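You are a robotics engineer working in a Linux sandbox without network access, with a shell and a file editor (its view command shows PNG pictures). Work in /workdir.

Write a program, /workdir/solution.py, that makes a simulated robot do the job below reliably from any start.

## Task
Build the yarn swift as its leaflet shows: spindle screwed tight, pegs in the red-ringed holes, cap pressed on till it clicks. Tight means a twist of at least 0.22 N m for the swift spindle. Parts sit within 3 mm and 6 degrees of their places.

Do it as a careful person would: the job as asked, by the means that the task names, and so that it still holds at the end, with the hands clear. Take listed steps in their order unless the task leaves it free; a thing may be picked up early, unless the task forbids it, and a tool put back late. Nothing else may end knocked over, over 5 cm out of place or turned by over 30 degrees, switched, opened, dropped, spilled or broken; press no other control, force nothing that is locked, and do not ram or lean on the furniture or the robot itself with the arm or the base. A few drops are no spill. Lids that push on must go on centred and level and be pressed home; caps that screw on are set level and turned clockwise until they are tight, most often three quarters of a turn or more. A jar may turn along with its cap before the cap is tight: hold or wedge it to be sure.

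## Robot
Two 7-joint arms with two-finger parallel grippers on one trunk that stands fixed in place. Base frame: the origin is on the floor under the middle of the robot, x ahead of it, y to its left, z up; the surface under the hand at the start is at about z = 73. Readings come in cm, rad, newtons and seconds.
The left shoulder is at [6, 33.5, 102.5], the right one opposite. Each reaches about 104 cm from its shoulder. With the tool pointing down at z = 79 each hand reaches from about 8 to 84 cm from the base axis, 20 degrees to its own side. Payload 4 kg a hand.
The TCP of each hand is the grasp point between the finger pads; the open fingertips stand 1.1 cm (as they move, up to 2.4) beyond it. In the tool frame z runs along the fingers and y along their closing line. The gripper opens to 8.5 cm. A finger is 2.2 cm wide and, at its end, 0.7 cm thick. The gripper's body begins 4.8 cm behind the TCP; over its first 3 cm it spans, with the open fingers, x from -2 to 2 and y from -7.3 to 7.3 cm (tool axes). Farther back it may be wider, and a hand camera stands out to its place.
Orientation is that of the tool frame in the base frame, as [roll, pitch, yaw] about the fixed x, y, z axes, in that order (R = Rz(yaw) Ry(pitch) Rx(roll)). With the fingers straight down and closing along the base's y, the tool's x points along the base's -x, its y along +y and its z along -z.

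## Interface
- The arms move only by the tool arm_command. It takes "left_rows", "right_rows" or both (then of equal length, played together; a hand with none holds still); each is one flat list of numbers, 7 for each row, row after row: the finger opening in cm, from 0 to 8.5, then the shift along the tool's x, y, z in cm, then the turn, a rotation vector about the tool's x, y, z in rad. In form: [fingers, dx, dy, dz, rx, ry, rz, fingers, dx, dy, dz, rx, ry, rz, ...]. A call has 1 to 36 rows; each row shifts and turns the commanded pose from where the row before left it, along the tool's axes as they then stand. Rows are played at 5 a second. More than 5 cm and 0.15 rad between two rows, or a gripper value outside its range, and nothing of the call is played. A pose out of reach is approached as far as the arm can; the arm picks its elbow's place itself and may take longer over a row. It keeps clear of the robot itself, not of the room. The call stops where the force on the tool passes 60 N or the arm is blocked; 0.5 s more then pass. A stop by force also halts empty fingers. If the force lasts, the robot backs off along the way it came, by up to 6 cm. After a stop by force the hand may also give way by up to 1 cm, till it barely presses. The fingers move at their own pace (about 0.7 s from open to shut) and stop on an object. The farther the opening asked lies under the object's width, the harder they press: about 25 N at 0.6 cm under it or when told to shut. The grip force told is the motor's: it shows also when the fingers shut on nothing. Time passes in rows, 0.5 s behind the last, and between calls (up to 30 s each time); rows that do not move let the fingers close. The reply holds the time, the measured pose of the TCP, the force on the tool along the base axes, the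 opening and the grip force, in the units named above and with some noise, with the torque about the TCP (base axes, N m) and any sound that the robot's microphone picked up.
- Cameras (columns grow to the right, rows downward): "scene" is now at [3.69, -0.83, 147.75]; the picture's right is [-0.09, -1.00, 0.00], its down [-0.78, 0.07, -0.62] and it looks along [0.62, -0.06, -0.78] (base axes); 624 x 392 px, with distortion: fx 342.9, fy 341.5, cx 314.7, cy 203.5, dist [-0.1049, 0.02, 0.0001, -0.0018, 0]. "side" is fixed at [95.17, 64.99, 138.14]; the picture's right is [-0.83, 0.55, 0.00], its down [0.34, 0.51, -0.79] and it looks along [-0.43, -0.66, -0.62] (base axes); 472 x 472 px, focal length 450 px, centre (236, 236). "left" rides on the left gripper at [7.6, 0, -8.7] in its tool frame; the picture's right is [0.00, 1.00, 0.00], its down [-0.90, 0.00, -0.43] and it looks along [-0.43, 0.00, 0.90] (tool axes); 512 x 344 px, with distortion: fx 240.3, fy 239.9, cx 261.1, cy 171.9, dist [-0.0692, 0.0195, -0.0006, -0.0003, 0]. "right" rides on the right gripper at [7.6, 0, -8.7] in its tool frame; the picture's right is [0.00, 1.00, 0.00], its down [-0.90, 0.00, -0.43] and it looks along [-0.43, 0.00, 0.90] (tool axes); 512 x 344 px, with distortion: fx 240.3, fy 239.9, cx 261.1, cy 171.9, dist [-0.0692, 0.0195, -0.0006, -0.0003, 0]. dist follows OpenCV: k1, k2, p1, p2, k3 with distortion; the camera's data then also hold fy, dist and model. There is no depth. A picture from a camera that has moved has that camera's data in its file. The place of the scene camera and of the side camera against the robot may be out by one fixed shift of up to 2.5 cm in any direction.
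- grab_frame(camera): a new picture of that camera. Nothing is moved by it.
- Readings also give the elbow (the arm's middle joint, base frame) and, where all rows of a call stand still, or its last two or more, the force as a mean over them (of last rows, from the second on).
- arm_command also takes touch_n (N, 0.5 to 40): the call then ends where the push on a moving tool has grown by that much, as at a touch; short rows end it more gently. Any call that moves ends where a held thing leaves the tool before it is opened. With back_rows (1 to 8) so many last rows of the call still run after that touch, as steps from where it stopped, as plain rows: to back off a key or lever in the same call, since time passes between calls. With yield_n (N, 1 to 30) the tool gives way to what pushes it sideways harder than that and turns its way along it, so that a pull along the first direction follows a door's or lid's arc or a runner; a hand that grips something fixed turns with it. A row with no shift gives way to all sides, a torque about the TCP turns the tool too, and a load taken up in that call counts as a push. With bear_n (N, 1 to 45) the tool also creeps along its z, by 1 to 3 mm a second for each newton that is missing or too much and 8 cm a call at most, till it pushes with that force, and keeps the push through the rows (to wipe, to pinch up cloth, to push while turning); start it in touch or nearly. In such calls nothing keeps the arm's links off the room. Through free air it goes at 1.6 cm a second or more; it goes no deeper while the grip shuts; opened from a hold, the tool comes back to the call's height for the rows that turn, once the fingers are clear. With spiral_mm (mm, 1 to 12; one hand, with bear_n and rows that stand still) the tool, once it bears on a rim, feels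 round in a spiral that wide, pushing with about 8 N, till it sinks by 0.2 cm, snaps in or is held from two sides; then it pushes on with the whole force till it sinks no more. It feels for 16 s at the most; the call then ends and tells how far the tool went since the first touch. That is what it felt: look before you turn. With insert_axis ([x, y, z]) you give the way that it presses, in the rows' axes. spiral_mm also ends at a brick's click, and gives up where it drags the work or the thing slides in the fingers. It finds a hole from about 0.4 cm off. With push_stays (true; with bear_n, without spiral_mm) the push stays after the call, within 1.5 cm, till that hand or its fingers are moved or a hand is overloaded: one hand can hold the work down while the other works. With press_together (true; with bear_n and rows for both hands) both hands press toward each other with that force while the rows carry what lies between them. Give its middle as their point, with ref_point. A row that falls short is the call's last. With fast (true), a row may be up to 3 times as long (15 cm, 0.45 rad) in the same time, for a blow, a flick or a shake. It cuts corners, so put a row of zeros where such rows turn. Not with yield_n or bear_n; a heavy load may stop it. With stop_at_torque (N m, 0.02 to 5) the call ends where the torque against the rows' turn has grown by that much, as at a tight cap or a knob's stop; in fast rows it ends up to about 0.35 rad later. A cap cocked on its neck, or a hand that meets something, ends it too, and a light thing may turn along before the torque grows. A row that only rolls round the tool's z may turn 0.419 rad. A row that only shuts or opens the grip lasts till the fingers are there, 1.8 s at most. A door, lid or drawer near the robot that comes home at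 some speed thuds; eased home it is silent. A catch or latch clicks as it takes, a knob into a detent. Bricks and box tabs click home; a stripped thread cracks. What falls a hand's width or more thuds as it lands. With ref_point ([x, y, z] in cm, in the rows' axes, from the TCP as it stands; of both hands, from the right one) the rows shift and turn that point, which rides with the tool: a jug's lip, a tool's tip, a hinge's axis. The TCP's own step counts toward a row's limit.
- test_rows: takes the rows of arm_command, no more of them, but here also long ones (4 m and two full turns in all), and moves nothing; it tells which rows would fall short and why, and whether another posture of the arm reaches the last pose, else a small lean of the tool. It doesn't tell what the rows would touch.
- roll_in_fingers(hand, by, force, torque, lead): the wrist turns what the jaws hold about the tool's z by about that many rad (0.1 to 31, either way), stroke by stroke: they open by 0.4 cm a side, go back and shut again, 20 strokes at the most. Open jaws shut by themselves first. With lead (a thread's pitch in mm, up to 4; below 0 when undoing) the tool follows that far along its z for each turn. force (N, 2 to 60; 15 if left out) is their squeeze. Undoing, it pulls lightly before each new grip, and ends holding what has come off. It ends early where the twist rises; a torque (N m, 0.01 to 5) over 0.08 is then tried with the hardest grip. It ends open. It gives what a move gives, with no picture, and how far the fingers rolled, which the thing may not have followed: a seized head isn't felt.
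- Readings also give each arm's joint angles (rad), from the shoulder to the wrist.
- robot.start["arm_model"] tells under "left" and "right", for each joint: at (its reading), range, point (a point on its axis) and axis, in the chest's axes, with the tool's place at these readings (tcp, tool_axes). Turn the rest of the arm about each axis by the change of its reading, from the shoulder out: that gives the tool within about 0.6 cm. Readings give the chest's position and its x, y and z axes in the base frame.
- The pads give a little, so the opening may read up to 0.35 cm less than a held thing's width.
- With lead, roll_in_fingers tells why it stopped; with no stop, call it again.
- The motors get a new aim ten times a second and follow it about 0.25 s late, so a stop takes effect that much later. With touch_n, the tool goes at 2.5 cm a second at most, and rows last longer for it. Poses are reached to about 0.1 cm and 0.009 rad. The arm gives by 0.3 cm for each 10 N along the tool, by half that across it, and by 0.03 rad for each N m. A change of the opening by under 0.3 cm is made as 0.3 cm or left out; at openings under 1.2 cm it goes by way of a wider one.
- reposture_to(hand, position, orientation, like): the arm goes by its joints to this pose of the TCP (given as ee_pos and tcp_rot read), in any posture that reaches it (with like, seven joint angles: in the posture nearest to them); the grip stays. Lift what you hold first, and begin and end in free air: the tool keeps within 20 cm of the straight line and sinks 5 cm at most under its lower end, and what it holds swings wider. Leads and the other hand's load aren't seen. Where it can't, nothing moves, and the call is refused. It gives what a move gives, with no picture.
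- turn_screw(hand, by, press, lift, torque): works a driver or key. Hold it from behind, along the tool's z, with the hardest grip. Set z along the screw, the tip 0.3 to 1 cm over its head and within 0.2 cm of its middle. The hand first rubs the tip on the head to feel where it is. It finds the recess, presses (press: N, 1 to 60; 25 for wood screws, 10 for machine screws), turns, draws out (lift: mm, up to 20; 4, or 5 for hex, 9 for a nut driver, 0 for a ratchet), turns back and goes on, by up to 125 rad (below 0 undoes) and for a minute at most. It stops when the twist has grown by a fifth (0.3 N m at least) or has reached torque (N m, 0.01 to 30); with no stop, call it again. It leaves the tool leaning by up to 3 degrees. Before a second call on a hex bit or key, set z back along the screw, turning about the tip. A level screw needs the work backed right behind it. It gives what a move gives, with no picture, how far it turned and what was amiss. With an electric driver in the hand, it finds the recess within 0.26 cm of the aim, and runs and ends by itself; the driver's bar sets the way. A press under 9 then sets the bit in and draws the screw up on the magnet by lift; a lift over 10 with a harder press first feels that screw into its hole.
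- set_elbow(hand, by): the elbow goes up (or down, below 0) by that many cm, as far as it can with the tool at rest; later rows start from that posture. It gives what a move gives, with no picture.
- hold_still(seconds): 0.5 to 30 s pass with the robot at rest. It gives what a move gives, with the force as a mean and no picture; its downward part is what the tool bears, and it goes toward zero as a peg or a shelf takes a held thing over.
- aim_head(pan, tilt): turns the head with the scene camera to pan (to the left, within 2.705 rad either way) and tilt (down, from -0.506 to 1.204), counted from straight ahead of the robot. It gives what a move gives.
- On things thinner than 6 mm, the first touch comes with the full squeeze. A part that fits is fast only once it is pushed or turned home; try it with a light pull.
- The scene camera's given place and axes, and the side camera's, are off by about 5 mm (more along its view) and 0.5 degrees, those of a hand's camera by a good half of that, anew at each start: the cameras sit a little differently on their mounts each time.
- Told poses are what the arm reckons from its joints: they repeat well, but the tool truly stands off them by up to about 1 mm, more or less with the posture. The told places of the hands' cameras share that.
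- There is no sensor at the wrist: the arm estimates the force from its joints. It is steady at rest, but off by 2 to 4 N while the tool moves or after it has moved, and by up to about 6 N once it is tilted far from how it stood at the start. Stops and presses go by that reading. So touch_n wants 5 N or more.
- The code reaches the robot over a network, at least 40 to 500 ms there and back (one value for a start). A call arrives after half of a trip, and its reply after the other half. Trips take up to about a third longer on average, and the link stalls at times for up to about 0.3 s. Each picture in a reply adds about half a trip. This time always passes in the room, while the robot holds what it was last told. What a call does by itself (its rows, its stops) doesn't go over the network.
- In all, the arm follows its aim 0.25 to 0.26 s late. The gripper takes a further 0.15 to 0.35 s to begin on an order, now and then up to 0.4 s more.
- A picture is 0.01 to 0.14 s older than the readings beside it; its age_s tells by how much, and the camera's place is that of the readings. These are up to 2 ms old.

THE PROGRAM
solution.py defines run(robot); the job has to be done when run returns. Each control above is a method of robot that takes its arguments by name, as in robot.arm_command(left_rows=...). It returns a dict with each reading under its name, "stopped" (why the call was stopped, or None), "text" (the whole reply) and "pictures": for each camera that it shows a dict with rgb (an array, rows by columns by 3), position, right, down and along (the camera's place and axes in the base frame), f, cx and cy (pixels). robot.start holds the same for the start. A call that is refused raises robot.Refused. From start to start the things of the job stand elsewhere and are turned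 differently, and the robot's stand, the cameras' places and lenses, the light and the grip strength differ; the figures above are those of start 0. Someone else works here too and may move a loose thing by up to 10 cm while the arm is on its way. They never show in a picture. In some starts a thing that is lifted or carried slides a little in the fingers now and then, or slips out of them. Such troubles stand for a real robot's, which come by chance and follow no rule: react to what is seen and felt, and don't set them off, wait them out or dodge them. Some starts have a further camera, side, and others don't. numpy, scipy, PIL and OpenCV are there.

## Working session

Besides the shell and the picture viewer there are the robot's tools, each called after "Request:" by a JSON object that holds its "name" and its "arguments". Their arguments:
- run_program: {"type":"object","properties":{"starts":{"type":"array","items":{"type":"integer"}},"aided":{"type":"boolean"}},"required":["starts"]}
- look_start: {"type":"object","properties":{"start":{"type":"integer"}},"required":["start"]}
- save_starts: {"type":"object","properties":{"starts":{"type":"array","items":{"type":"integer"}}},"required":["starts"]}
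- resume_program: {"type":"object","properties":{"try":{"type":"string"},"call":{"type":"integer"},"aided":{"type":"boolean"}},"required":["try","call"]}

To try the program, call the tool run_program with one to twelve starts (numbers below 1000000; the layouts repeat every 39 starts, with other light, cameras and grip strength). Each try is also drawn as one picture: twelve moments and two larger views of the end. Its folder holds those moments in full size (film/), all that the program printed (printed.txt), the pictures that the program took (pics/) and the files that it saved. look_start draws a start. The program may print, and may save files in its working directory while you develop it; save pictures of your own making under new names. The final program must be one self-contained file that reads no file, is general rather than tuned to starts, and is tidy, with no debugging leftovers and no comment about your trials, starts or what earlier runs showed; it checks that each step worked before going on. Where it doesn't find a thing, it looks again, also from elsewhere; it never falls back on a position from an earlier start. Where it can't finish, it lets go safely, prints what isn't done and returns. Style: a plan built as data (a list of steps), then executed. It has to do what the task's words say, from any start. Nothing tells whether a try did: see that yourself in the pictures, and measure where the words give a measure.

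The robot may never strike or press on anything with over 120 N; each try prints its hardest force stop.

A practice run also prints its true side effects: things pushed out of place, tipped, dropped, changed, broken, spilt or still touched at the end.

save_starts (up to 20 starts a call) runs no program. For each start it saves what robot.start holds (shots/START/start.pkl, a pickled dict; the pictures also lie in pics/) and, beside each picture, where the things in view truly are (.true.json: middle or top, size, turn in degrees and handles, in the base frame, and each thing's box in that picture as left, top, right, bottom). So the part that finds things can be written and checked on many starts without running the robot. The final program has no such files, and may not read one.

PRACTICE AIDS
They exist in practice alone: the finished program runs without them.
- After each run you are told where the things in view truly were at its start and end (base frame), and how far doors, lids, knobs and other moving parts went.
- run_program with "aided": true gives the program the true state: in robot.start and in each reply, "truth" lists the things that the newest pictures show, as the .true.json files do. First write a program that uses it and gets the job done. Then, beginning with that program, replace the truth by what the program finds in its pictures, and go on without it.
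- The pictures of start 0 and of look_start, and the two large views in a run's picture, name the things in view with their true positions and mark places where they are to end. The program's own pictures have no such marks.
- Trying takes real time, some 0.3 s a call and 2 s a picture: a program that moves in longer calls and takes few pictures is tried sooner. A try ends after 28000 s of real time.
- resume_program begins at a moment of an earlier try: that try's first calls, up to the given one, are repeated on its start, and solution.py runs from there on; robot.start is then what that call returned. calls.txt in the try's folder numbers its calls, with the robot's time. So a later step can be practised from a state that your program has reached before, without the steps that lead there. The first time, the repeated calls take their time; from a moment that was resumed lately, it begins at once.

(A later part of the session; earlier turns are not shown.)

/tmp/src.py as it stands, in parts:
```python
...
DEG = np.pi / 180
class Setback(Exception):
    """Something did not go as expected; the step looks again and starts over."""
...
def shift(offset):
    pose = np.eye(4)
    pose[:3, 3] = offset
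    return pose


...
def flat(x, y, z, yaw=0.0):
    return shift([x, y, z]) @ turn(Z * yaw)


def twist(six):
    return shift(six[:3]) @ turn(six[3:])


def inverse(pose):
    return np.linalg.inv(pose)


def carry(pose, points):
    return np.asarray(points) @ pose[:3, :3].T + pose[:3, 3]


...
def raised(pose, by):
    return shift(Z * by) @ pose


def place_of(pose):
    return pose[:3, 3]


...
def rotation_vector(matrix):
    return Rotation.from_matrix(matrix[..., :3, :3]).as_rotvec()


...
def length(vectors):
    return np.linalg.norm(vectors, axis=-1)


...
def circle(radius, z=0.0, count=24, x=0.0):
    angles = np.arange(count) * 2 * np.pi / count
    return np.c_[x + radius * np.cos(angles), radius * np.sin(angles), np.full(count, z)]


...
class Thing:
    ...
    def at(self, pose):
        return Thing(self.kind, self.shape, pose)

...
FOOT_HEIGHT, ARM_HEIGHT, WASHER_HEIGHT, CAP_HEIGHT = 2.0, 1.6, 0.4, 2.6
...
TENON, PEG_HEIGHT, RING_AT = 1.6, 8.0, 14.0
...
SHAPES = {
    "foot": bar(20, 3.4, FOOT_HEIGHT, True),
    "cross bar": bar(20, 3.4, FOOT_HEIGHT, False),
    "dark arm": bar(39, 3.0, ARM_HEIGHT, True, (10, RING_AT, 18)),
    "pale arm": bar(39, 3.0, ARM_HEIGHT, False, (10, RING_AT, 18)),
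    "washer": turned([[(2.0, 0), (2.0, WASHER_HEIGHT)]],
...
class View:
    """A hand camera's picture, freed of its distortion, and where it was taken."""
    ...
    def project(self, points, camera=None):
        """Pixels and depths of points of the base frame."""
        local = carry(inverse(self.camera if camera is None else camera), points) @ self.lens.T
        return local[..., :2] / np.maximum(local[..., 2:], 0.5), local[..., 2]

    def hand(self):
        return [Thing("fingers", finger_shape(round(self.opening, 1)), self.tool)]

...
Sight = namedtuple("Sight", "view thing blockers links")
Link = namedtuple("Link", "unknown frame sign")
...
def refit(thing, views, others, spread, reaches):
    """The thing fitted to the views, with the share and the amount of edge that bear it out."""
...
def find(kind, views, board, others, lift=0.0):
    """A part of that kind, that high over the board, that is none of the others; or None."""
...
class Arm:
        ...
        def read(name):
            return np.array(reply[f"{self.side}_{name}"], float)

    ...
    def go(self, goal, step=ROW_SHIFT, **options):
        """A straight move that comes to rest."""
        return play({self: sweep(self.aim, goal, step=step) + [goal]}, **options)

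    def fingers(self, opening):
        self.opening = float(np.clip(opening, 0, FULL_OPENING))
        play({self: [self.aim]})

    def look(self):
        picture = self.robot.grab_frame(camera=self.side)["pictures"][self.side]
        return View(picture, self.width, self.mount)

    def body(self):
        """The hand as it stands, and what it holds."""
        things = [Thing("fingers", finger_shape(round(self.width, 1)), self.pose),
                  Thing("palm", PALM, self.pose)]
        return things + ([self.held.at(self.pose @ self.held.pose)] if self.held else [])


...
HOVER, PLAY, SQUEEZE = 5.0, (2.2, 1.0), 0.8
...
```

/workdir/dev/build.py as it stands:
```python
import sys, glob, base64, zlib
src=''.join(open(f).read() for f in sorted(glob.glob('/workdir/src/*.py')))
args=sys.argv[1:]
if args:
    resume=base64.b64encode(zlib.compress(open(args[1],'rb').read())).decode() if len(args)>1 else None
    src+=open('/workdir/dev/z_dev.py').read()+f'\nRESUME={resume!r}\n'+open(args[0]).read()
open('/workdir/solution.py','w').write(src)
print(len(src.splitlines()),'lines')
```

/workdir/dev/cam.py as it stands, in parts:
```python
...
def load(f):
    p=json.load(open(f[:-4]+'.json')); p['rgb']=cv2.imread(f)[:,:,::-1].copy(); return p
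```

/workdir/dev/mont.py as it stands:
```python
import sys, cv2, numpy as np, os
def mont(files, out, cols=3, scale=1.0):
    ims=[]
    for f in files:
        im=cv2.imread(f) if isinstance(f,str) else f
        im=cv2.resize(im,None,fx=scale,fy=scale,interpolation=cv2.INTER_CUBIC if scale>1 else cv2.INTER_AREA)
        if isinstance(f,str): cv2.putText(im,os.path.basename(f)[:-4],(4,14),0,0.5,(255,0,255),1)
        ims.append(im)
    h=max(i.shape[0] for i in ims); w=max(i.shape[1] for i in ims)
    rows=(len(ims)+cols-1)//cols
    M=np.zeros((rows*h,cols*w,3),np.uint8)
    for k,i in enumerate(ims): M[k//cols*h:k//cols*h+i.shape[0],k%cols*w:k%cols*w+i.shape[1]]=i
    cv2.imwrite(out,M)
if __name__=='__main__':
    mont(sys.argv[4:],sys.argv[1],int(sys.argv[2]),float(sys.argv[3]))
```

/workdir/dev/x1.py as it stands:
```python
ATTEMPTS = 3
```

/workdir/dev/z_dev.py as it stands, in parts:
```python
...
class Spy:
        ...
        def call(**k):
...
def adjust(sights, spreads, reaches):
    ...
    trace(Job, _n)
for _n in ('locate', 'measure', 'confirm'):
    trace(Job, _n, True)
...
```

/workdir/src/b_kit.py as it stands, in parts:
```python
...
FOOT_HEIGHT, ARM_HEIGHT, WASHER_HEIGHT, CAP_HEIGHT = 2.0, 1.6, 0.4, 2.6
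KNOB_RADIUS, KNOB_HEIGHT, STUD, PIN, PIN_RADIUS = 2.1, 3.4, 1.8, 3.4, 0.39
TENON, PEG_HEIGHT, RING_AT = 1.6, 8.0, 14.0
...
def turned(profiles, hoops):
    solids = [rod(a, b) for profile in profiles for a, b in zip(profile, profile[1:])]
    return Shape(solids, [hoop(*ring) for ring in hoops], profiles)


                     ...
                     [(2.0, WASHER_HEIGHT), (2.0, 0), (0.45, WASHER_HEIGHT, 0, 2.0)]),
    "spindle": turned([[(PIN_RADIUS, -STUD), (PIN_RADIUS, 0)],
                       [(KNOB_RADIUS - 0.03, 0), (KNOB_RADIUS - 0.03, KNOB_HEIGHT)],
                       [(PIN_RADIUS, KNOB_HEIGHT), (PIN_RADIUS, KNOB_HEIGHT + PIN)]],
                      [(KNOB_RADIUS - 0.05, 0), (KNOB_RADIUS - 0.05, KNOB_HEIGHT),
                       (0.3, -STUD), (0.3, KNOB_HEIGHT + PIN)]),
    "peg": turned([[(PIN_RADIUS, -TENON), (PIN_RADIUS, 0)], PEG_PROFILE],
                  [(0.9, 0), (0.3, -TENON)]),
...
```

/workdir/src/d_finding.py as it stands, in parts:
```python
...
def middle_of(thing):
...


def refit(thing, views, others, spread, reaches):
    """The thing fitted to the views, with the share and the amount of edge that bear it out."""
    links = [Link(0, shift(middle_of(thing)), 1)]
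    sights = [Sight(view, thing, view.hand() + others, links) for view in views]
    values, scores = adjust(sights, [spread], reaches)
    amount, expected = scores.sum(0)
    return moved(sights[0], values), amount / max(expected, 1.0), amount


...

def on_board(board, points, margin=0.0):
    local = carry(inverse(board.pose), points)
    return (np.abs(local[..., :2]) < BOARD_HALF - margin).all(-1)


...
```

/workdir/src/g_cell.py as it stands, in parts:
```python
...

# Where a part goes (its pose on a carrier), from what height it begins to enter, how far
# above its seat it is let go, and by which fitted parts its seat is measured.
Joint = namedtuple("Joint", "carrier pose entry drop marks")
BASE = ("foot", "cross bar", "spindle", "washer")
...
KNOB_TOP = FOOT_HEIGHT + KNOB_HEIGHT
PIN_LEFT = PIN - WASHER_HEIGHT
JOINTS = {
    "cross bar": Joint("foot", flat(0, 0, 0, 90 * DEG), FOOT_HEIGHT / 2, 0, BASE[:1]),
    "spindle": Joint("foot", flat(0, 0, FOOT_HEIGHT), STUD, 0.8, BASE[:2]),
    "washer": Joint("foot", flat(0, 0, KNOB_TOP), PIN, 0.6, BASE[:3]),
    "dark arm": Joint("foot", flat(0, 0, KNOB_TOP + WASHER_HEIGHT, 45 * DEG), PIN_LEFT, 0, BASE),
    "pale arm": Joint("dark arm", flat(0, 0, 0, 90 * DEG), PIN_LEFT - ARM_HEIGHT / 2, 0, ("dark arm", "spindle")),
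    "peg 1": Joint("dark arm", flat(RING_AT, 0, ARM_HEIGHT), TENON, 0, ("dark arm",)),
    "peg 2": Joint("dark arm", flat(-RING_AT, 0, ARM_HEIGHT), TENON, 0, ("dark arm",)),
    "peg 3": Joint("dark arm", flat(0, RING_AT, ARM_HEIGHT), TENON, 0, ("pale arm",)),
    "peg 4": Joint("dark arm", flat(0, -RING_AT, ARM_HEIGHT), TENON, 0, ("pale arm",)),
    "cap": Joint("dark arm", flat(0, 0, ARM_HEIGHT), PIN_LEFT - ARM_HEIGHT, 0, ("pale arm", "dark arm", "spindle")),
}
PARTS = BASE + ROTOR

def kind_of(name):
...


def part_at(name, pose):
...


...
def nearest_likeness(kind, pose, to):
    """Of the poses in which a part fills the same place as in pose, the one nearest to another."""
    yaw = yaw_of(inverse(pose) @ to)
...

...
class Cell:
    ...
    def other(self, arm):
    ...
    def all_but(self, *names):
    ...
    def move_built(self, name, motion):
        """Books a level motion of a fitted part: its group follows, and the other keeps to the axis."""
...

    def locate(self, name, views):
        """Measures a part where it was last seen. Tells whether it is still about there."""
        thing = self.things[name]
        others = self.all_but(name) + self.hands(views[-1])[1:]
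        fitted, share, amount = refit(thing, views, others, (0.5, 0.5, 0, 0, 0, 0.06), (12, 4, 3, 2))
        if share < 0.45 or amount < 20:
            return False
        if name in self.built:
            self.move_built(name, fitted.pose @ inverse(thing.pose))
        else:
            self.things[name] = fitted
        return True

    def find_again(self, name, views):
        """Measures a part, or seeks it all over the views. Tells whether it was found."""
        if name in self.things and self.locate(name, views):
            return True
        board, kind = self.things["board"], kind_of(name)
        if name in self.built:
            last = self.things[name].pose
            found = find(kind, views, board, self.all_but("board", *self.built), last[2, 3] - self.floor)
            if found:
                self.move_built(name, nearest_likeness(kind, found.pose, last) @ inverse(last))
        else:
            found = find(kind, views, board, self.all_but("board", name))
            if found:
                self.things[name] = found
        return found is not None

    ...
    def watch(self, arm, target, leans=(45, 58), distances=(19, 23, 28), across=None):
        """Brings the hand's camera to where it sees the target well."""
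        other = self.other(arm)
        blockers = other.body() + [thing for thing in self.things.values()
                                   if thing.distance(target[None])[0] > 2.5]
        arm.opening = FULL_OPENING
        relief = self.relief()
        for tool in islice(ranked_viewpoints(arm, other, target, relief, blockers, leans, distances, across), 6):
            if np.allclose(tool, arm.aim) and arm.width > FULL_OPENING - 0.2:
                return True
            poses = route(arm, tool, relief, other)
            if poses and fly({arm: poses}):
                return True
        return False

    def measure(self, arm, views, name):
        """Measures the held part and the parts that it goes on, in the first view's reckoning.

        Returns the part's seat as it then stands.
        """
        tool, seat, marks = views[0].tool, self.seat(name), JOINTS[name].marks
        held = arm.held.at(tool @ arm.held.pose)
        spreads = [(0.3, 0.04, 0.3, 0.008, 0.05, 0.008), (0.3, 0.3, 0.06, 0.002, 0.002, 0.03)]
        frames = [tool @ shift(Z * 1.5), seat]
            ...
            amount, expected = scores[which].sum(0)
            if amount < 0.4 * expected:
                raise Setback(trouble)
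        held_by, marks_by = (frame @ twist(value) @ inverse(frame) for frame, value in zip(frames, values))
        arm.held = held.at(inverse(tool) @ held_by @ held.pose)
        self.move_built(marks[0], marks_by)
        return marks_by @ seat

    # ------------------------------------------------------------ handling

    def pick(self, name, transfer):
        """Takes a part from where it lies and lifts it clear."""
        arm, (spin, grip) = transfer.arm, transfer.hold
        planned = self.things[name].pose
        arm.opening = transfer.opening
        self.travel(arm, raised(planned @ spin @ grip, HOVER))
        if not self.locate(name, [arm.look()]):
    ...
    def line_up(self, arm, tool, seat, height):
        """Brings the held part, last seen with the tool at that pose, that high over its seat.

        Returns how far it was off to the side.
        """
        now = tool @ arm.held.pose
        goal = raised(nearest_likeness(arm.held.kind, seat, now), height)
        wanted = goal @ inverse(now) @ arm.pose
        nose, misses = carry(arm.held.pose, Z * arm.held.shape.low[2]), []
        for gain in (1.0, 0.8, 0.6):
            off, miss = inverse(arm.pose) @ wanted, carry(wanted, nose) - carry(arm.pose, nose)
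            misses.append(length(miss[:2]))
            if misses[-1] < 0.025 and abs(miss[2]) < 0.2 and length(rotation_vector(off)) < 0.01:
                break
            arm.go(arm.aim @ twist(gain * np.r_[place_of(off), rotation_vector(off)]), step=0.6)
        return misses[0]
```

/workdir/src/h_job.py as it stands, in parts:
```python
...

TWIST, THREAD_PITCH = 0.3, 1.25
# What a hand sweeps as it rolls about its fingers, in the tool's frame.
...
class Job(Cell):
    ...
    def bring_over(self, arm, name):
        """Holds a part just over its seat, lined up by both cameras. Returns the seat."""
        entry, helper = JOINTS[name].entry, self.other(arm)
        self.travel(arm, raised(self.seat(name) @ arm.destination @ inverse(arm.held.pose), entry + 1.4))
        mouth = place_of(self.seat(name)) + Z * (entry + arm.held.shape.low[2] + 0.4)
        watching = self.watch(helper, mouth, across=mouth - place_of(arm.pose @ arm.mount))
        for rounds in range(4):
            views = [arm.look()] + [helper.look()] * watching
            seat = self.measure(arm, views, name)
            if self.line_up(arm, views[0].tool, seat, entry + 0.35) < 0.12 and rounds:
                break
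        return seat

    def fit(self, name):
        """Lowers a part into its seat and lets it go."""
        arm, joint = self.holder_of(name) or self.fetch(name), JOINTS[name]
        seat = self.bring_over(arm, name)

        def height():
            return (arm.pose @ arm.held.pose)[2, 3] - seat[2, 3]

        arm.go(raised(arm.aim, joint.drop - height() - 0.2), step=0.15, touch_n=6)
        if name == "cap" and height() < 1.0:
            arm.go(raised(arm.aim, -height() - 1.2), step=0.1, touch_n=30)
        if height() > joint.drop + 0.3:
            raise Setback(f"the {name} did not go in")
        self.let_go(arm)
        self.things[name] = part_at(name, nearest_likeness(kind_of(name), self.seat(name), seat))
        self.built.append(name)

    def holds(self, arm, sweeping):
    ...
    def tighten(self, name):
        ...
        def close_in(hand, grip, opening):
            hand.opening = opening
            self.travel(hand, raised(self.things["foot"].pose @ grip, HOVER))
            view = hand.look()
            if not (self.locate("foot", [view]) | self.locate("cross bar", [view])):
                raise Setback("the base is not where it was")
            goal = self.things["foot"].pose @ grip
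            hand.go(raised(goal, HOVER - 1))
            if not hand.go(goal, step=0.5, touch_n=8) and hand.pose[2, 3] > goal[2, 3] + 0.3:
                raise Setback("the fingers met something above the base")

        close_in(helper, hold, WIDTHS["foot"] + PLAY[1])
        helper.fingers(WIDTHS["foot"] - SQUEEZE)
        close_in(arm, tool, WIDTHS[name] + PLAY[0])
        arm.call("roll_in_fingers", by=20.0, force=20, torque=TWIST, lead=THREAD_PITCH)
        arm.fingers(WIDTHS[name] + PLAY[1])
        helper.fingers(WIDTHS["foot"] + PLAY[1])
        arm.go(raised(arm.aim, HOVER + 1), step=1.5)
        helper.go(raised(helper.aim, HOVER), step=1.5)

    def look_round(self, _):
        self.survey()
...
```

```bash
cd /workdir; cat > dev/lg.sh <<'E'
#!/bin/bash
# usage: lg.sh run from-pattern [lines]
grep -v "joints allow a turn about the tool's z of: \[[-0-9., ]*\]$" /workdir/runs/$1/log.txt | sed -n "/$2/,\$p" | sed 's/; the commanded pose.*//; s/| stopped in row.*//; s/ q\[.*\] / /; s/the force on the tool changed by as much as was asked/TOUCH/; s/ (left hand)//; s/ (right hand)//; s/arm_com //' | grep -v "joints allow a turn about the tool's z of: \[[-0-9., ]*\] *$" | grep -v "^travel\|^line_up\| look " | cut -c1-230 | head -${3:-60}
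E
chmod +x dev/lg.sh; dev/lg.sh 009_start4 "=== fit cross" 32; cd runs/009_start4; ls fit*; python3 ../../dev/mont.py /tmp/m.png 3 0.7 fit006_0.jpg fit007_0.jpg fit008_0.jpg ../009_start1/fit007_0.jpg ../009_start1/fit008_0.jpg ../009_start1/fit015_0.jpg
```

```text
=== fit cross bar at call 44
      foot       [42.4  -1.83 73.85]  87.5
      cross bar  [42.4  -1.83 73.85]  177.5
fit spindle
set_aside spindle 
pick spindle [left cost 0.3 open 6.4]
  #45 t81.7 l n20  p[56.46, 32.58, 82.14] w6.41 F[0.9, -0.1, 1.1] M[0.1, -0.12, 0.06] 
locate spindle 
     fit6 locate [ 0.049 -0.404 -0.    -0.    -0.    -0.002] spin:68/132
  #47 t83.2 l n2  p[56.54, 32.22, 81.16] w6.41 F[1.7, -0.4, 0.3] M[0.14, 0.28, 0.32]  
  #48 t85.9 l n10 {'touch_n': 8} p[56.57, 32.21, 77.16] w6.41 F[0.2, 0.9, 0.2] M[-0.07, 0.07, 0.36] 
  #49 t88.0 l n1  p[56.58, 32.21, 77.18] w4.12 F[0.1, 1.0, 0.6] M[-0.09, 0.08, 0.37]  
  #50 t89.7 l n5  p[56.6, 32.17, 80.16] w4.12 F[2.8, 0.8, -1.4] M[-0.04, 0.31, 0.15]  
set_down left 
  #51 t92.3 l n9  p[60.43, 34.55, 78.64] w4.12 F[1.9, -0.7, -1.1] M[0.21, 0.13, 0.21] 
  #52 t95.0 l n10 {'touch_n': 6} p[60.52, 34.51, 77.18] w4.12 F[1.3, -0.6, 3.5] M[-0.04, 0.22, 0.17] 
let_go left
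  #53 t96.2 l n1  p[60.47, 34.52, 77.03] w5.21 F[1.8, 0.4, 0.4] M[-0.01, 0.23, 0.19]  
  #54 t98.1 l n6  p[60.48, 34.52, 82.06] w5.21 F[1.3, 0.2, -0.9] M[0.0, 0.1, 0.11]  
pick spindle [right cost 3.4 open 6.4]
park left
  #55 t101.5 l n8  p[43.03, 46.18, 99.86] w5.21 F[0.0, 1.0, 0.9] M[-0.1, 0.0, 0.16]  
  #56 t105.5 r n15  p[60.45, 33.68, 81.84] w6.44 F[-2.2, -0.2, -1.2] M[0.37, -0.28, -0.19] 
locate spindle 
     fit7 locate [ 0.209  0.177 -0.     0.    -0.    -0.015] spin:53/109
  #58 t106.8 r n2  p[60.64, 33.8, 80.8] w6.44 F[-3.3, -1.0, -2.1] M[0.51, -0.27, -0.21]  
  #59 t109.5 r n10 {'touch_n': 8} p[60.59, 33.88, 76.82] w6.41 F[-1.3, 0.0, -0.7] M[0.37, -0.06, -0.07] 
  #60 t111.6 r n1  p[60.59, 33.88, 76.86] w4.12 F[-1.4, 0.0, -0.4] M[0.37, -0.04, -0.09]  
  #61 t113.3 r n5  p[60.62, 33.84, 79.85] w4.12 F[-2.6, -1.2, -0.9] M[0.46, -0.13, -0.26]  
bring_over right spindle
  #62 t117.9 r n19  p[41.75, -1.15, 81.83] w4.12 F[-0.2, -0.8, -0.8] M[0.1, 0.18, 0.49] 
watch left 
fit001_0.jpg
fit002_0.jpg
fit003_0.jpg
fit004_0.jpg
fit005_0.jpg
fit006_0.jpg
fit007_0.jpg
fit008_0.jpg
fit009_0.jpg
fit010_0.jpg
fit011_0.jpg
fit012_0.jpg
fit013_0.jpg
fit014_0.jpg
fit015_0.jpg
fit016_0.jpg
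```

View /tmp/m.png

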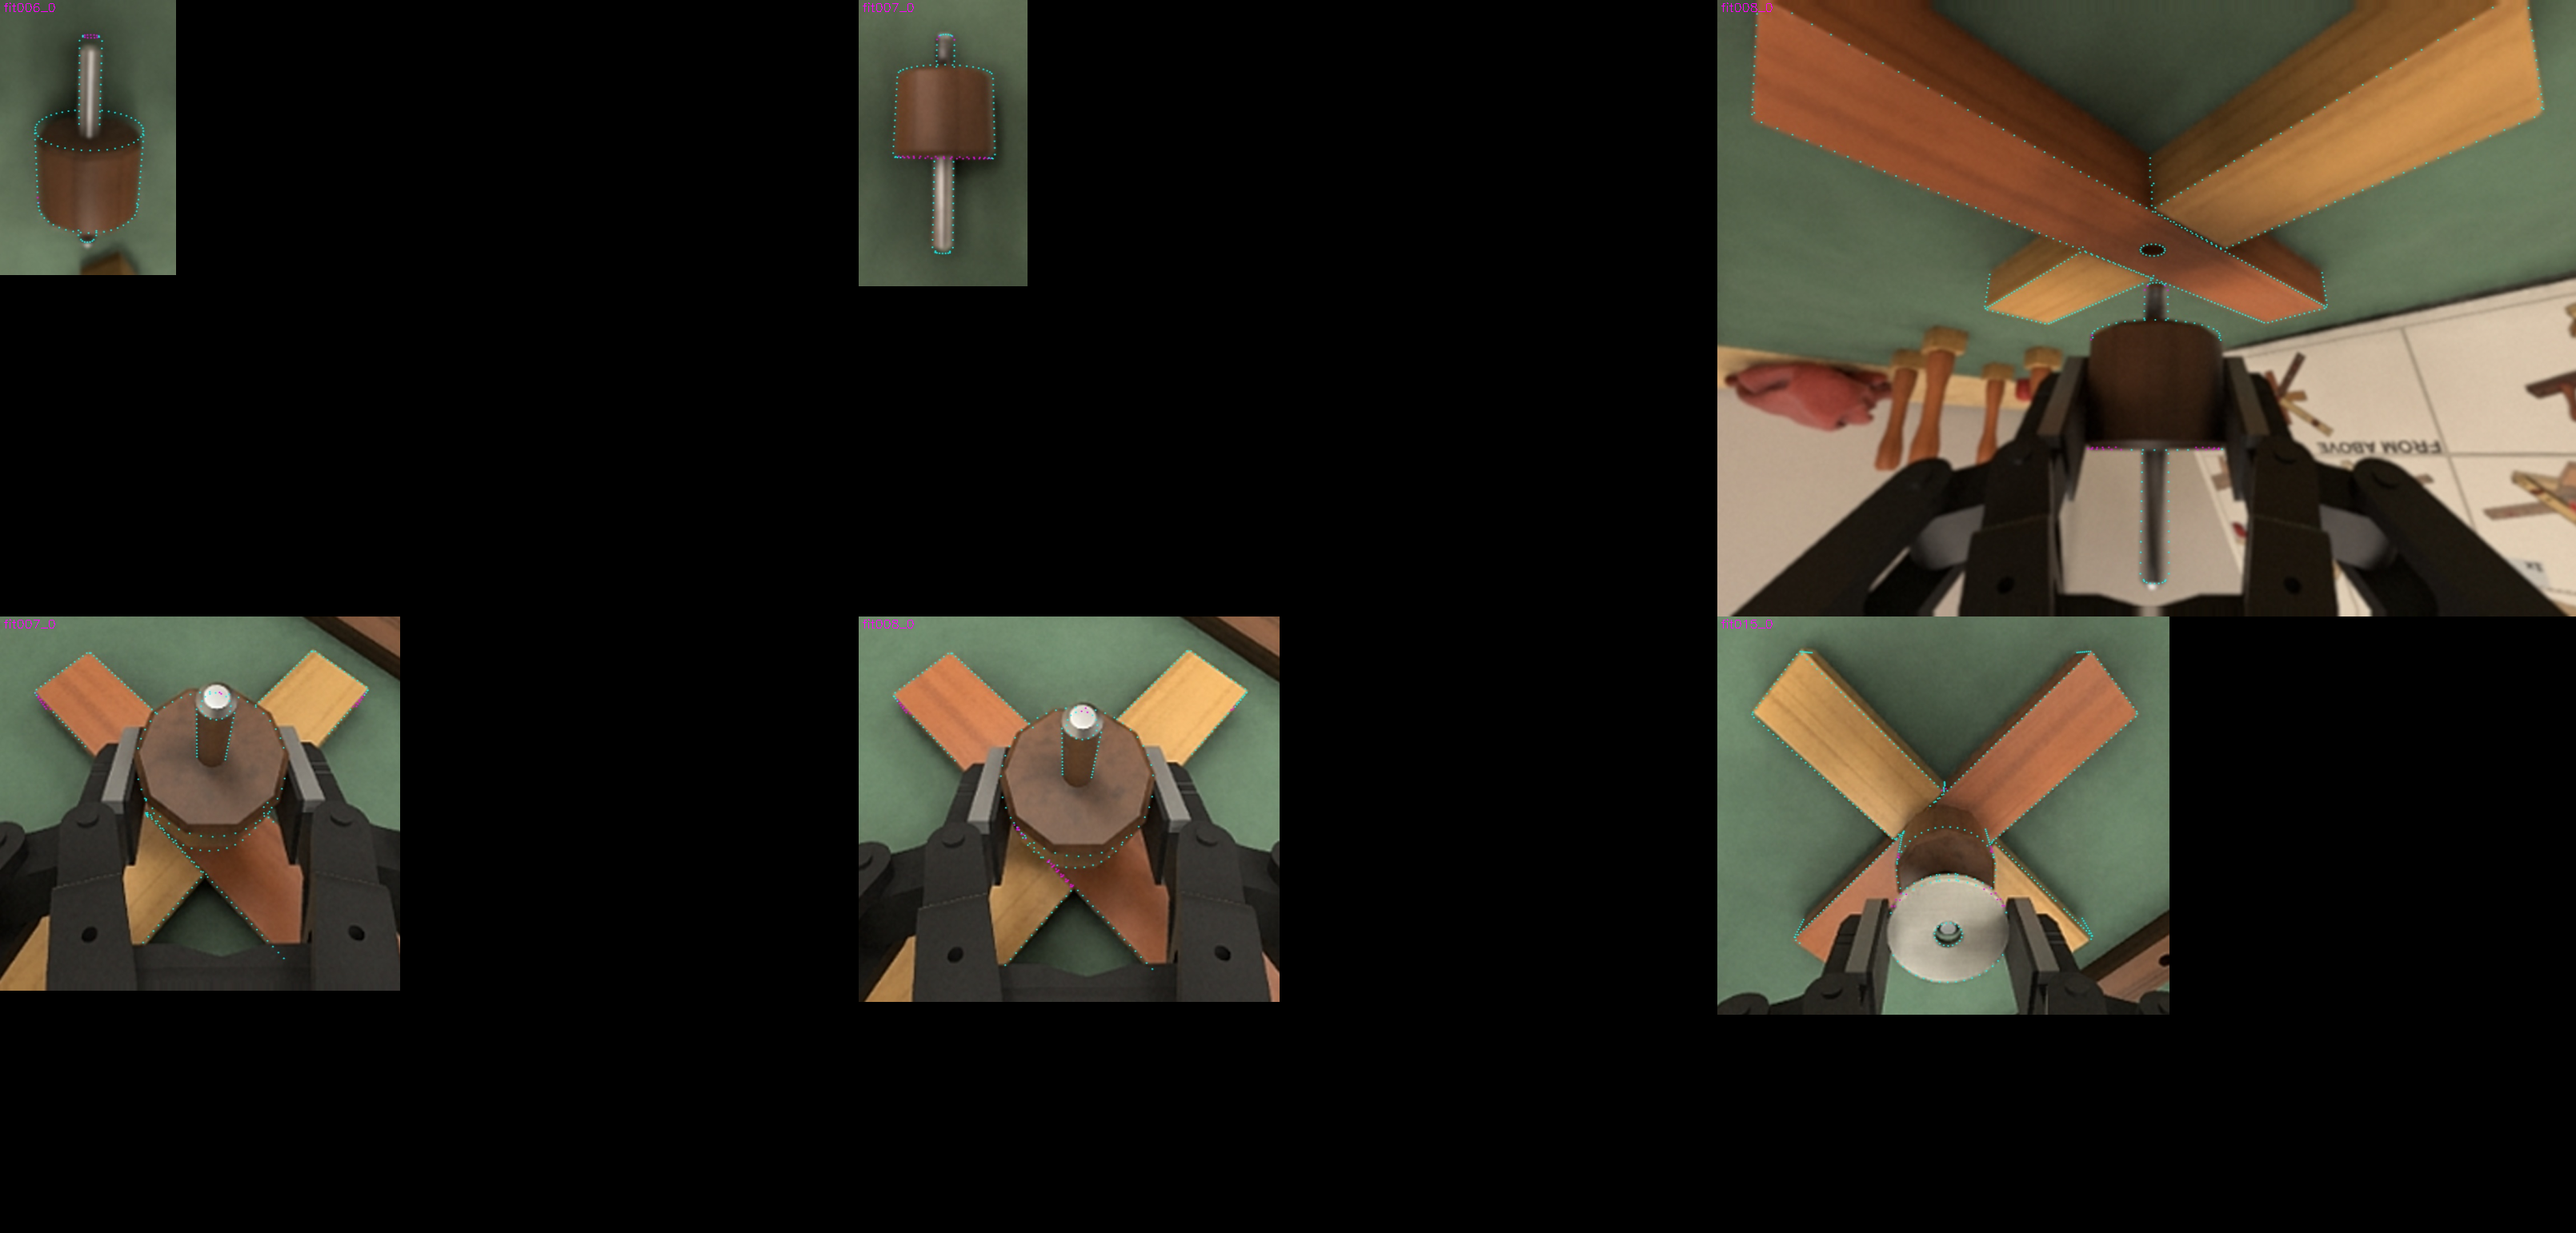

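```bash
cd /workdir; cat >> dev/lib.py <<'E'
def pics(run):
    return pickle.load(open(f'/workdir/runs/{run}/pics.pkl','rb'))
def st(run,call):
    return pickle.load(open(f'/workdir/runs/{run}/state_{call}.pkl','rb'))
def pic(run,call,S=None,opening=8.5):
    p=[p for p in pics(run) if p['call']==call][0]
    if S is None: S=pickle.load(open(sorted(glob.glob(f'/workdir/runs/{run}/state_*.pkl'))[0],'rb'))
    return View(p,opening,S['arms'][p['cam']=='right']['mount'])
def section(view,pose,xs,zs,k=60,gain=1.0):
    """picture resampled on the plane through the pose's z axis that faces the camera"""
    e=carry(inverse(pose),place_of(view.camera)); a=np.arctan2(e[1],e[0])+np.pi/2
    x,z=np.meshgrid(np.arange(xs[0],xs[1],1/k),np.arange(zs[1],zs[0],-1/k))
    px,_=view.project(carry(pose,np.dstack([x*np.cos(a),x*np.sin(a),z])))
    im=cv2.remap(view.image,px[...,0].astype('f'),px[...,1].astype('f'),cv2.INTER_CUBIC)
    im=(255*(np.clip(im*gain,0,255)/255)**0.7).astype(np.uint8)[:,:,::-1].copy()
    for X_ in np.arange(np.ceil(xs[0]*2)/2,xs[1],.5):
        for Z_ in np.arange(np.ceil(zs[0]*2)/2,zs[1],.5):
            cv2.circle(im,(int((X_-xs[0])*k),int((zs[1]-Z_)*k)),2 if X_%1==0 and Z_%1==0 else 1,(255,255,0),-1)
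    for Z_ in np.arange(np.ceil(zs[0]),zs[1]): cv2.putText(im,f'{Z_:.0f}',(0,int((zs[1]-Z_)*k)),0,0.4,(0,255,255))
    return im
E
dev/lg.sh 009_start4 "bring_over right spindle" 32; grep -h -A3 '"swift spindle"' shots/0/pics/000_scene.true.json | head -0; python3 - <<'E'
import json
for t in json.load(open('/workdir/shots/0/pics/000_scene.true.json'))['things']: print(t['name'],t['size'],t['foot_top_z'])
E
```

```text
bring_over right spindle
  #62 t117.9 r n19  p[41.75, -1.15, 81.83] w4.12 F[-0.2, -0.8, -0.8] M[0.1, 0.18, 0.49] 
watch left 
measure right  spindle
     fit8 measure [-0.299  0.01   0.245 -0.002  0.031  0.002] [-0.031  0.008  0.028 -0.    -0.001  0.002] spin:40/82 foot:103/124 cros:126/148
  #65 t120.1 r n3  p[41.46, -0.99, 80.86] w4.12 F[0.4, -0.6, -1.6] M[0.11, 0.12, 0.12]  
measure right  spindle
     fit9 measure [-0.153 -0.007  0.122 -0.    -0.023  0.   ] [ 0.004  0.018  0.051 -0.    -0.    -0.001] spin:69/111 foot:101/123 cros:125/149
  #68 t121.9 r n2  p[41.37, -0.81, 80.86] w4.12 F[-0.1, -1.1, -0.3] M[0.28, 0.15, 0.3]  
  #69 t123.0 r n2  p[41.37, -0.81, 80.86] w4.12 F[-0.1, -1.2, -0.3] M[0.3, 0.15, 0.29]  
  #70 t124.1 r n2  p[41.35, -0.84, 80.91] w4.12 F[0.8, -1.3, -2.2] M[0.11, 0.16, 0.16]  
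measure right  spindle
     fit10 measure [ 0.016 -0.001 -0.016 -0.    -0.     0.   ] [-0.009 -0.014  0.03  -0.    -0.     0.   ] spin:70/110 foot:100/120 cros:124/150
  #73 t125.9 r n2  p[41.39, -0.89, 80.78] w4.12 F[-1.2, -1.4, -1.3] M[0.1, 0.05, 0.38]  
  #74 t127.0 r n2  p[41.38, -0.88, 80.88] w4.12 F[0.0, -0.3, -0.4] M[0.08, 0.21, 0.19]  
  #75 t128.1 r n2  p[41.37, -0.89, 80.86] w4.12 F[-0.3, -0.2, -0.3] M[0.09, 0.18, 0.2]  
  #76 t130.1 r n12 {'touch_n': 6} p[41.4, -0.83, 80.49] w4.12 F[-1.3, -1.8, 1.3] M[0.28, 0.21, 0.33] stopped in row 6: TOUCH
  SETBACK in fit: the spindle did not go in
recover spindle
  #77 t131.3 l n1  p[43.08, 46.13, 99.86] w6.69 F[0.2, -0.9, 0.4] M[0.17, -0.1, 0.12]  
  #78 t133.2 r n6  p[41.37, -0.83, 85.49] w4.12 F[-0.6, -1.0, -0.4] M[0.2, 0.06, 0.15]  
search  
watch left   
  #79 t135.9 l n9  p[47.0, 14.89, 84.33] w8.48 F[2.6, 0.2, 0.1] M[0.08, 0.21, -0.21] 
find_again foot 
locate foot 
     fit11 locate [-0.04   0.075  0.    -0.     0.    -0.   ] foot:84/102
fit spindle
bring_over right spindle
  #81 t137.8 r n4  p[41.34, -0.75, 81.86] w4.12 F[-0.1, -0.6, -0.5] M[0.18, 0.24, 0.08]  
watch left 
measure right  spindle
swift foot [20.0, 3.4, 2.0] [73.9, 75.9]
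short cross bar [20.0, 3.4, 2.0] [73.9, 75.9]
white nylon washer [4.0, 3.8, 0.4] [74.7, 75.1]
dark swift arm [39.0, 3.0, 1.6] [73.9, 75.5]
pale swift arm [39.0, 3.0, 1.6] [73.9, 75.5]
skein peg [1.8, 1.8, 9.6] [74.1, 83.7]
skein peg [1.8, 1.8, 9.6] [74.1, 83.7]
skein peg [1.8, 1.8, 9.6] [74.1, 83.7]
skein peg [1.8, 1.8, 9.6] [74.1, 83.7]
swift spindle [4.2, 4.2, 8.6] [73.9, 78.1]
red spindle cap [2.6, 2.6, 2.6] [73.9, 76.5]
green work board [86.0, 58.0, 2.9] [73.0, 75.9]
```

```bash
cd /workdir; grep -n "look" runs/009_start4/log.txt | sed -n 14,24p; cat > /tmp/t.py <<'E'
exec(open('/workdir/dev/lib.py').read())
ims=[]
v=pic('009_start4',71,opening=4.1)
P=flat(42.3,-1.9,75.85+2.15)
t,sh,am=refit(Thing('spindle',SHAPES['spindle'],P),[v],v.hand(),(0.3,0.3,0.3,0.03,0.03,0),(12,4,3,2)); print(t.pose,sh)
ims.append(section(v,t.pose,(-2.8,2.8),(-2.4,7.4),70,1.6))
v=pic('009_start4',57,opening=6.4)
S=st('009_start4',44)
t=find('spindle',[v],Thing('board',SHAPES['board'],S['things']['board'][1]),[]); print(t.pose)
ims.append(section(v,t.pose,(-2.8,2.8),(-2.4,7.4),70,1.3))
mont(ims,'/tmp/m.png',3)
E
python3 /tmp/t.py
```

```text
77:  #33 look right pic12
84:  #37 look left pic13
85:  #38 look right pic14
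105:  #46 look left pic15
126:  #57 look right pic16
138:  #63 look right pic17
139:  #64 look left pic18
144:  #66 look right pic19
145:  #67 look left pic20
152:  #71 look right pic21
153:  #72 look left pic22
[[ 1.    -0.     0.001 42.344]
 [-0.     1.     0.003 -1.848]
 [-0.001 -0.003  1.    78.073]
 [ 0.     0.     0.     1.   ]] 0.5917232974902982
[[ 0.     0.999 -0.052 60.759]
 [ 0.    -0.052 -0.999 36.716]
 [-1.     0.    -0.    75.902]
 [ 0.     0.     0.     1.   ]]
```

View /tmp/m.png

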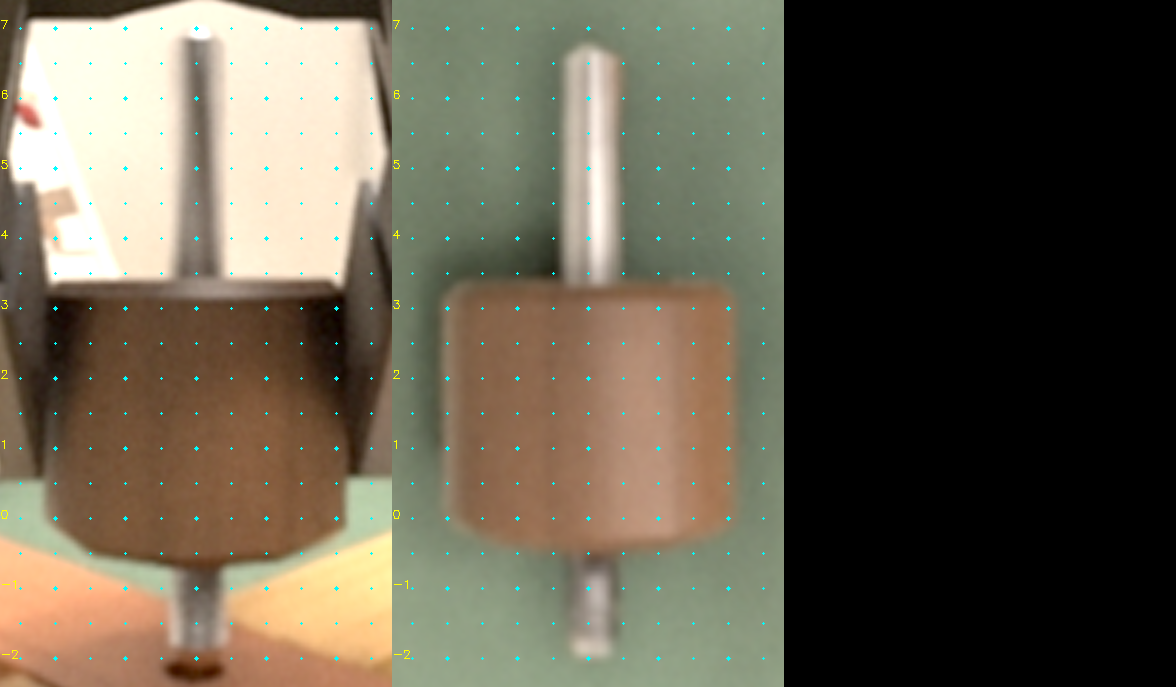

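```bash
cd /workdir; python3 - <<'E'
s=open('src/b_kit.py').read()
i=s.index('    "spindle": turned(');j=s.index('    "peg": turned(')
s=s[:i]+'''    "spindle": turned([[(PIN_RADIUS, -STUD), (PIN_RADIUS, 0)],
                       [(KNOB_RADIUS, 0), (KNOB_RADIUS, KNOB_HEIGHT - 0.2), (KNOB_RADIUS - 0.2, KNOB_HEIGHT)],
                       [(PIN_RADIUS, KNOB_HEIGHT), (PIN_RADIUS, PIN_TOP - 0.2), (0.25, PIN_TOP)]],
                      [(KNOB_RADIUS - 0.03, 0), (KNOB_RADIUS - 0.03, KNOB_HEIGHT - 0.2, 0, 0.5),
                       (KNOB_RADIUS - 0.22, KNOB_HEIGHT), (0.33, -STUD), (0.25, PIN_TOP)]),
'''+s[j:]
s=s.replace("KNOB_RADIUS, KNOB_HEIGHT, STUD, PIN, PIN_RADIUS = 2.1, 3.4, 1.8, 3.4, 0.39","KNOB_RADIUS, KNOB_HEIGHT, STUD, PIN, PIN_RADIUS = 2.09, 3.4, 1.8, 3.4, 0.39\nPIN_TOP = KNOB_HEIGHT + PIN")
open('src/b_kit.py','w').write(s)
E
cat > /tmp/t.py <<'E'
exec(open('/workdir/dev/lib.py').read())
ims=[]
for c,o in ((65,4.45),(100,8.5)):
    v=pic('009_start1',c,opening=o)
    P=flat(55.65,12.58,75.83)
    ims.append(section(v,P,(-3.5,3.5),(-2.4,8.4),50,1.3))
mont(ims,'/tmp/m.png',2)
E
python3 /tmp/t.py; python3 - <<'E'
import pickle
print(open('/workdir/runs/009_start1/calls.txt').read().split('\n')[70:76])
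E
grep -A2 roll_in /workdir/runs/009_start1/log.txt; ls /workdir/runs/009_start1/film
```

```text
['71 136.8 s arm_command', '72 139.6 s arm_command', '73 205.7 s roll_in_fingers', '74 207.1 s arm_command', '75 208.5 s arm_command', '76 210.6 s arm_command']
  #73 t205.7 roll_in r n0 {'by': 20.0, 'force': 20, 'torque': 0.3, 'lead': 1.25} p[55.65, 12.65, 79.32] w6.24 F[-1.5, 1.0, 0.1] M[-0.06, -0.25, 0.02]  
     > fingers rolled: 15.708 | strokes: 6
  #74 t207.1 arm_com r n1  p[55.66, 12.66, 79.32] w5.23 F[-1.4, 1.0, 0.1] M[-0.06, -0.25, 0.03]  
00_0s.png
01_32s.png
02_45s.png
03_68s.png
04_88s.png
05_108s.png
06_125s.png
07_206s.png
08_245s.png
09_290s.png
10_322s.png
11_368s.png
```

View /tmp/m.png

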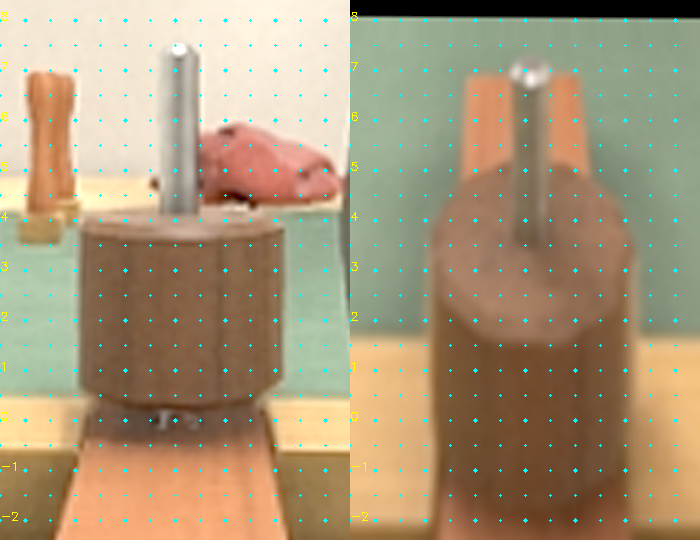

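```bash
cd /workdir; python3 - <<'E'
s=open('src/d_finding.py').read()
i=s.index('def refit(');j=s.index('def on_board')
s=s[:i]+'''def refit(things, views, others, spread, reaches):
    """The one motion that fits the things to the views, and the share and amount of edge that bear it out."""
    frame = shift(middle_of(things[0]))
    sights = [Sight(view, thing, view.hand() + others + [t for t in things if t is not thing], [Link(0, frame, 1)])
              for view in views for thing in things]
    values, scores = adjust(sights, [spread], reaches)
    amount, expected = scores.sum(0)
    return frame @ twist(values[0]) @ inverse(frame), amount / max(expected, 1.0), amount


def best_fit(candidates, views, others):
    """The candidate whose edges the views bear out best, fitted to them; None if none is."""
    def fitted(thing, reaches):
        motion, share, amount = refit([thing], views, others, (0.6, 0.6, 0, 0, 0, 0.15), reaches)
        return thing.at(motion @ thing.pose), share, amount

    def ranked(things, reaches):
        return sorted((fitted(thing, reaches) for thing in things), key=lambda fit: -fit[2] * fit[1] ** 2)

    if len(candidates) > 4:
        candidates = [fit[0] for fit in ranked(candidates, (5,))[:4]]
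    fits = ranked(candidates, (12, 4, 3, 2))
    return fits[0][0] if fits and fits[0][1] > 0.3 and fits[0][2] > 15 else None


'''+s[j:]
open('src/d_finding.py','w').write(s)

s=open('src/g_cell.py').read()
i=s.index('    def locate(');j=s.index('    def find_again')
s=s[:i]+'''    def locate(self, name, views):
        """Measures a part, with all that is fixed to it. Tells whether it is still about where it was."""
        group = [part for part in self.built if (part in BASE) == (name in BASE)] if name in self.built else [name]
        others = self.all_but(*group) + self.hands(views[-1])[1:]
        spread = (0.5, 0.5, 0.1 if name in self.built else 0, 0, 0, 0.06)
        motion, share, amount = refit([self.things[part] for part in group], views, others, spread, (12, 4, 3, 2))
        if share < 0.42 or amount < 20:
            return False
        if name in self.built:
            self.move_built(name, motion)
        else:
            self.things[name] = self.things[name].at(motion @ self.things[name].pose)
        return True

'''+s[j:]
s=s.replace('''        blockers = other.body() + [thing''','''        blockers = other.body()[:2] + [thing''')
i=s.index('    def measure(');j=s.index('    # ------------------------------------------------------------ handling')
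s=s[:i]+'''    def compare(self, name, part, views, frame, spread):
        """Measures a part, free to move by that spread in that frame, and the parts that it goes on.

        Returns its pose and its seat in the first view's reckoning, or None for a pose if it is not there.
        """
        seat, marks = self.seat(name), JOINTS[name].marks
        spreads, sights = [spread, (0.3, 0.3, 0.08, 0.002, 0.002, 0.03)], []
        for view in views:
            links = []
            if view is not views[0]:
                links.append(Link(len(spreads), shift(place_of(seat)), -1))
                spreads.append((0.1, 0.1, 0.1, 0.003, 0.003, 0.003))
            hands = [thing for thing in self.hands(view) if thing.kind in ("fingers", "palm")]
            sights.append(Sight(view, part, hands + self.all_but(name), [Link(0, frame, 1)] + links))
            sights += [Sight(view, self.things[mark], hands + [part] + self.all_but(mark, name),
                             [Link(1, seat, 1)] + links) for mark in marks]
        values, scores = adjust(sights, spreads, (12, 4, 3, 2, 2))
        is_part = np.array([sight.thing is part for sight in sights])
        part_shows, marks_show = (np.dot(scores[which].sum(0), (1, -0.4)) > 0 for which in (is_part, ~is_part))
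        if not marks_show:
            raise Setback(f"the {marks[0]} is not where it was")
        measured = seat @ twist(values[1])
        self.move_built(marks[0], measured @ inverse(seat))
        return frame @ twist(values[0]) @ inverse(frame) @ part.pose if part_shows else None, measured

    def measure(self, arm, views):
        """Measures how the held part sits in the fingers. Returns its seat, as the first view has it."""
        name, tool = arm.held_name, views[0].tool
        pose, seat = self.compare(name, arm.held.at(tool @ arm.held.pose), views, tool @ shift(Z * 1.5),
                                  (0.3, 0.04, 0.3, 0.008, 0.05, 0.008))
        if pose is None:
            raise Setback(f"the {name} does not sit in the fingers as it should")
        arm.held = arm.held.at(inverse(tool) @ pose)
        return seat

    def confirm(self, name, views, height=0.0):
        """Checks that a part stands in its seat, that high over it, and books it as fitted."""
        expected = part_at(name, raised(self.seat(name), height))
        pose, seat = self.compare(name, expected, views, expected.pose, (0.1, 0.1, 0.3, 0.02, 0.02, 0.02))
        self.built = [part for part in self.built if part != name]
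        self.things.pop(name, None)
        if pose is None:
            raise Setback(f"the {name} does not show in its seat")
        off = inverse(raised(seat, height)) @ pose
        if length(place_of(off)) > 0.28 or length(rotation_vector(off)) > 0.1:
            self.things[name] = expected.at(pose)
            raise Setback(f"the {name} is {length(place_of(off)):.1f} cm off its seat")
        self.things[name] = expected.at(raised(self.seat(name), height))
        self.built.append(name)

'''+s[j:]
s=s.replace("misses[-1] < 0.025 and","misses[-1] < 0.04 and")
s=s.replace('''# Where a part goes (its pose on a carrier), from what height it begins to enter, how far
# above its seat it is let go, and by which fitted parts its seat is measured.
Joint = namedtuple("Joint", "carrier pose entry drop marks")''','''# Where a part goes (its pose on a carrier), by which fitted parts that seat is measured, and
# the heights over the seat at which the part begins to enter, is let go, and comes to rest.
Joint = namedtuple("Joint", "carrier pose marks entry release rest", defaults=(0.0, 0.0))''')
i=s.index('JOINTS = {');j=s.index('PARTS = BASE')
s=s[:i]+'''JOINTS = {
    "cross bar": Joint("foot", flat(0, 0, 0, 90 * DEG), BASE[:1], FOOT_HEIGHT / 2),
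    "spindle": Joint("foot", flat(0, 0, FOOT_HEIGHT), BASE[:2], STUD, THREAD, THREAD),
    "washer": Joint("foot", flat(0, 0, KNOB_TOP), BASE[:3], PIN, 0.6),
    "dark arm": Joint("foot", flat(0, 0, KNOB_TOP + WASHER_HEIGHT, 45 * DEG), BASE, PIN_LEFT),
    "pale arm": Joint("dark arm", flat(0, 0, 0, 90 * DEG), ("dark arm", "spindle"), PIN_LEFT - ARM_HEIGHT / 2),
    "peg 1": Joint("dark arm", flat(RING_AT, 0, ARM_HEIGHT), ("dark arm",), TENON),
    "peg 2": Joint("dark arm", flat(-RING_AT, 0, ARM_HEIGHT), ("dark arm",), TENON),
    "peg 3": Joint("dark arm", flat(0, RING_AT, ARM_HEIGHT), ("pale arm",), TENON),
    "peg 4": Joint("dark arm", flat(0, -RING_AT, ARM_HEIGHT), ("pale arm",), TENON),
    "cap": Joint("dark arm", flat(0, 0, ARM_HEIGHT), ("pale arm", "dark arm", "spindle"), PIN_LEFT - ARM_HEIGHT),
}
'''+s[j:]
s=s.replace("PIN_LEFT = PIN - WASHER_HEIGHT","PIN_LEFT = PIN - WASHER_HEIGHT\nTHREAD, THREAD_PITCH = STUD - FOOT_HEIGHT / 2, 0.125")
open('src/g_cell.py','w').write(s)

s=open('src/h_job.py').read()
s=s.replace("TWIST, THREAD_PITCH = 0.3, 1.25","TWIST = 0.3")
s=s.replace("seat = self.measure(arm, views, name)","seat = self.measure(arm, views)")
s=s.replace("joint.drop","joint.release")
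s=s.replace('''        self.things[name] = part_at(name, nearest_likeness(kind_of(name), self.seat(name), seat))
        self.built.append(name)
''','''        self.confirm(name, [arm.look(), self.other(arm).look()], joint.rest)
''')
s=s.replace('''            view = hand.look()
            if not (self.locate("foot", [view]) | self.locate("cross bar", [view])):''','''            if not self.locate("foot", [hand.look()]):''')
s=s.replace('''        arm.call("roll_in_fingers", by=20.0, force=20, torque=TWIST, lead=THREAD_PITCH)
''','''        for _ in range(5):
            arm.call("roll_in_fingers", by=31.0, force=20, torque=TWIST, lead=10 * THREAD_PITCH)
            print(arm.text[-300:]); helper.look()
            if "tight" in arm.text or "twist" in arm.text or arm.stopped:
                break
''')
s=s.replace('''        helper.go(raised(helper.aim, HOVER), step=1.5)
''','''        helper.go(raised(helper.aim, HOVER), step=1.5)
        self.confirm(name, [arm.look(), helper.look()])
''')
open('src/h_job.py','w').write(s)
s=open('dev/z_dev.py').read()
s=s.replace("('locate', 'measure', 'confirm')","('locate', 'compare')")
open('dev/z_dev.py','w').write(s)
import pickle,numpy as np
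S=pickle.load(open('runs/009_start1/state_63.pkl','rb')); S['things']['spindle'][1][2,3]+=0.8; pickle.dump(S,open('/tmp/s.pkl','wb'))
E
python3 dev/build.py dev/x1.py /tmp/s.pkl
```

```text
1844 lines
```

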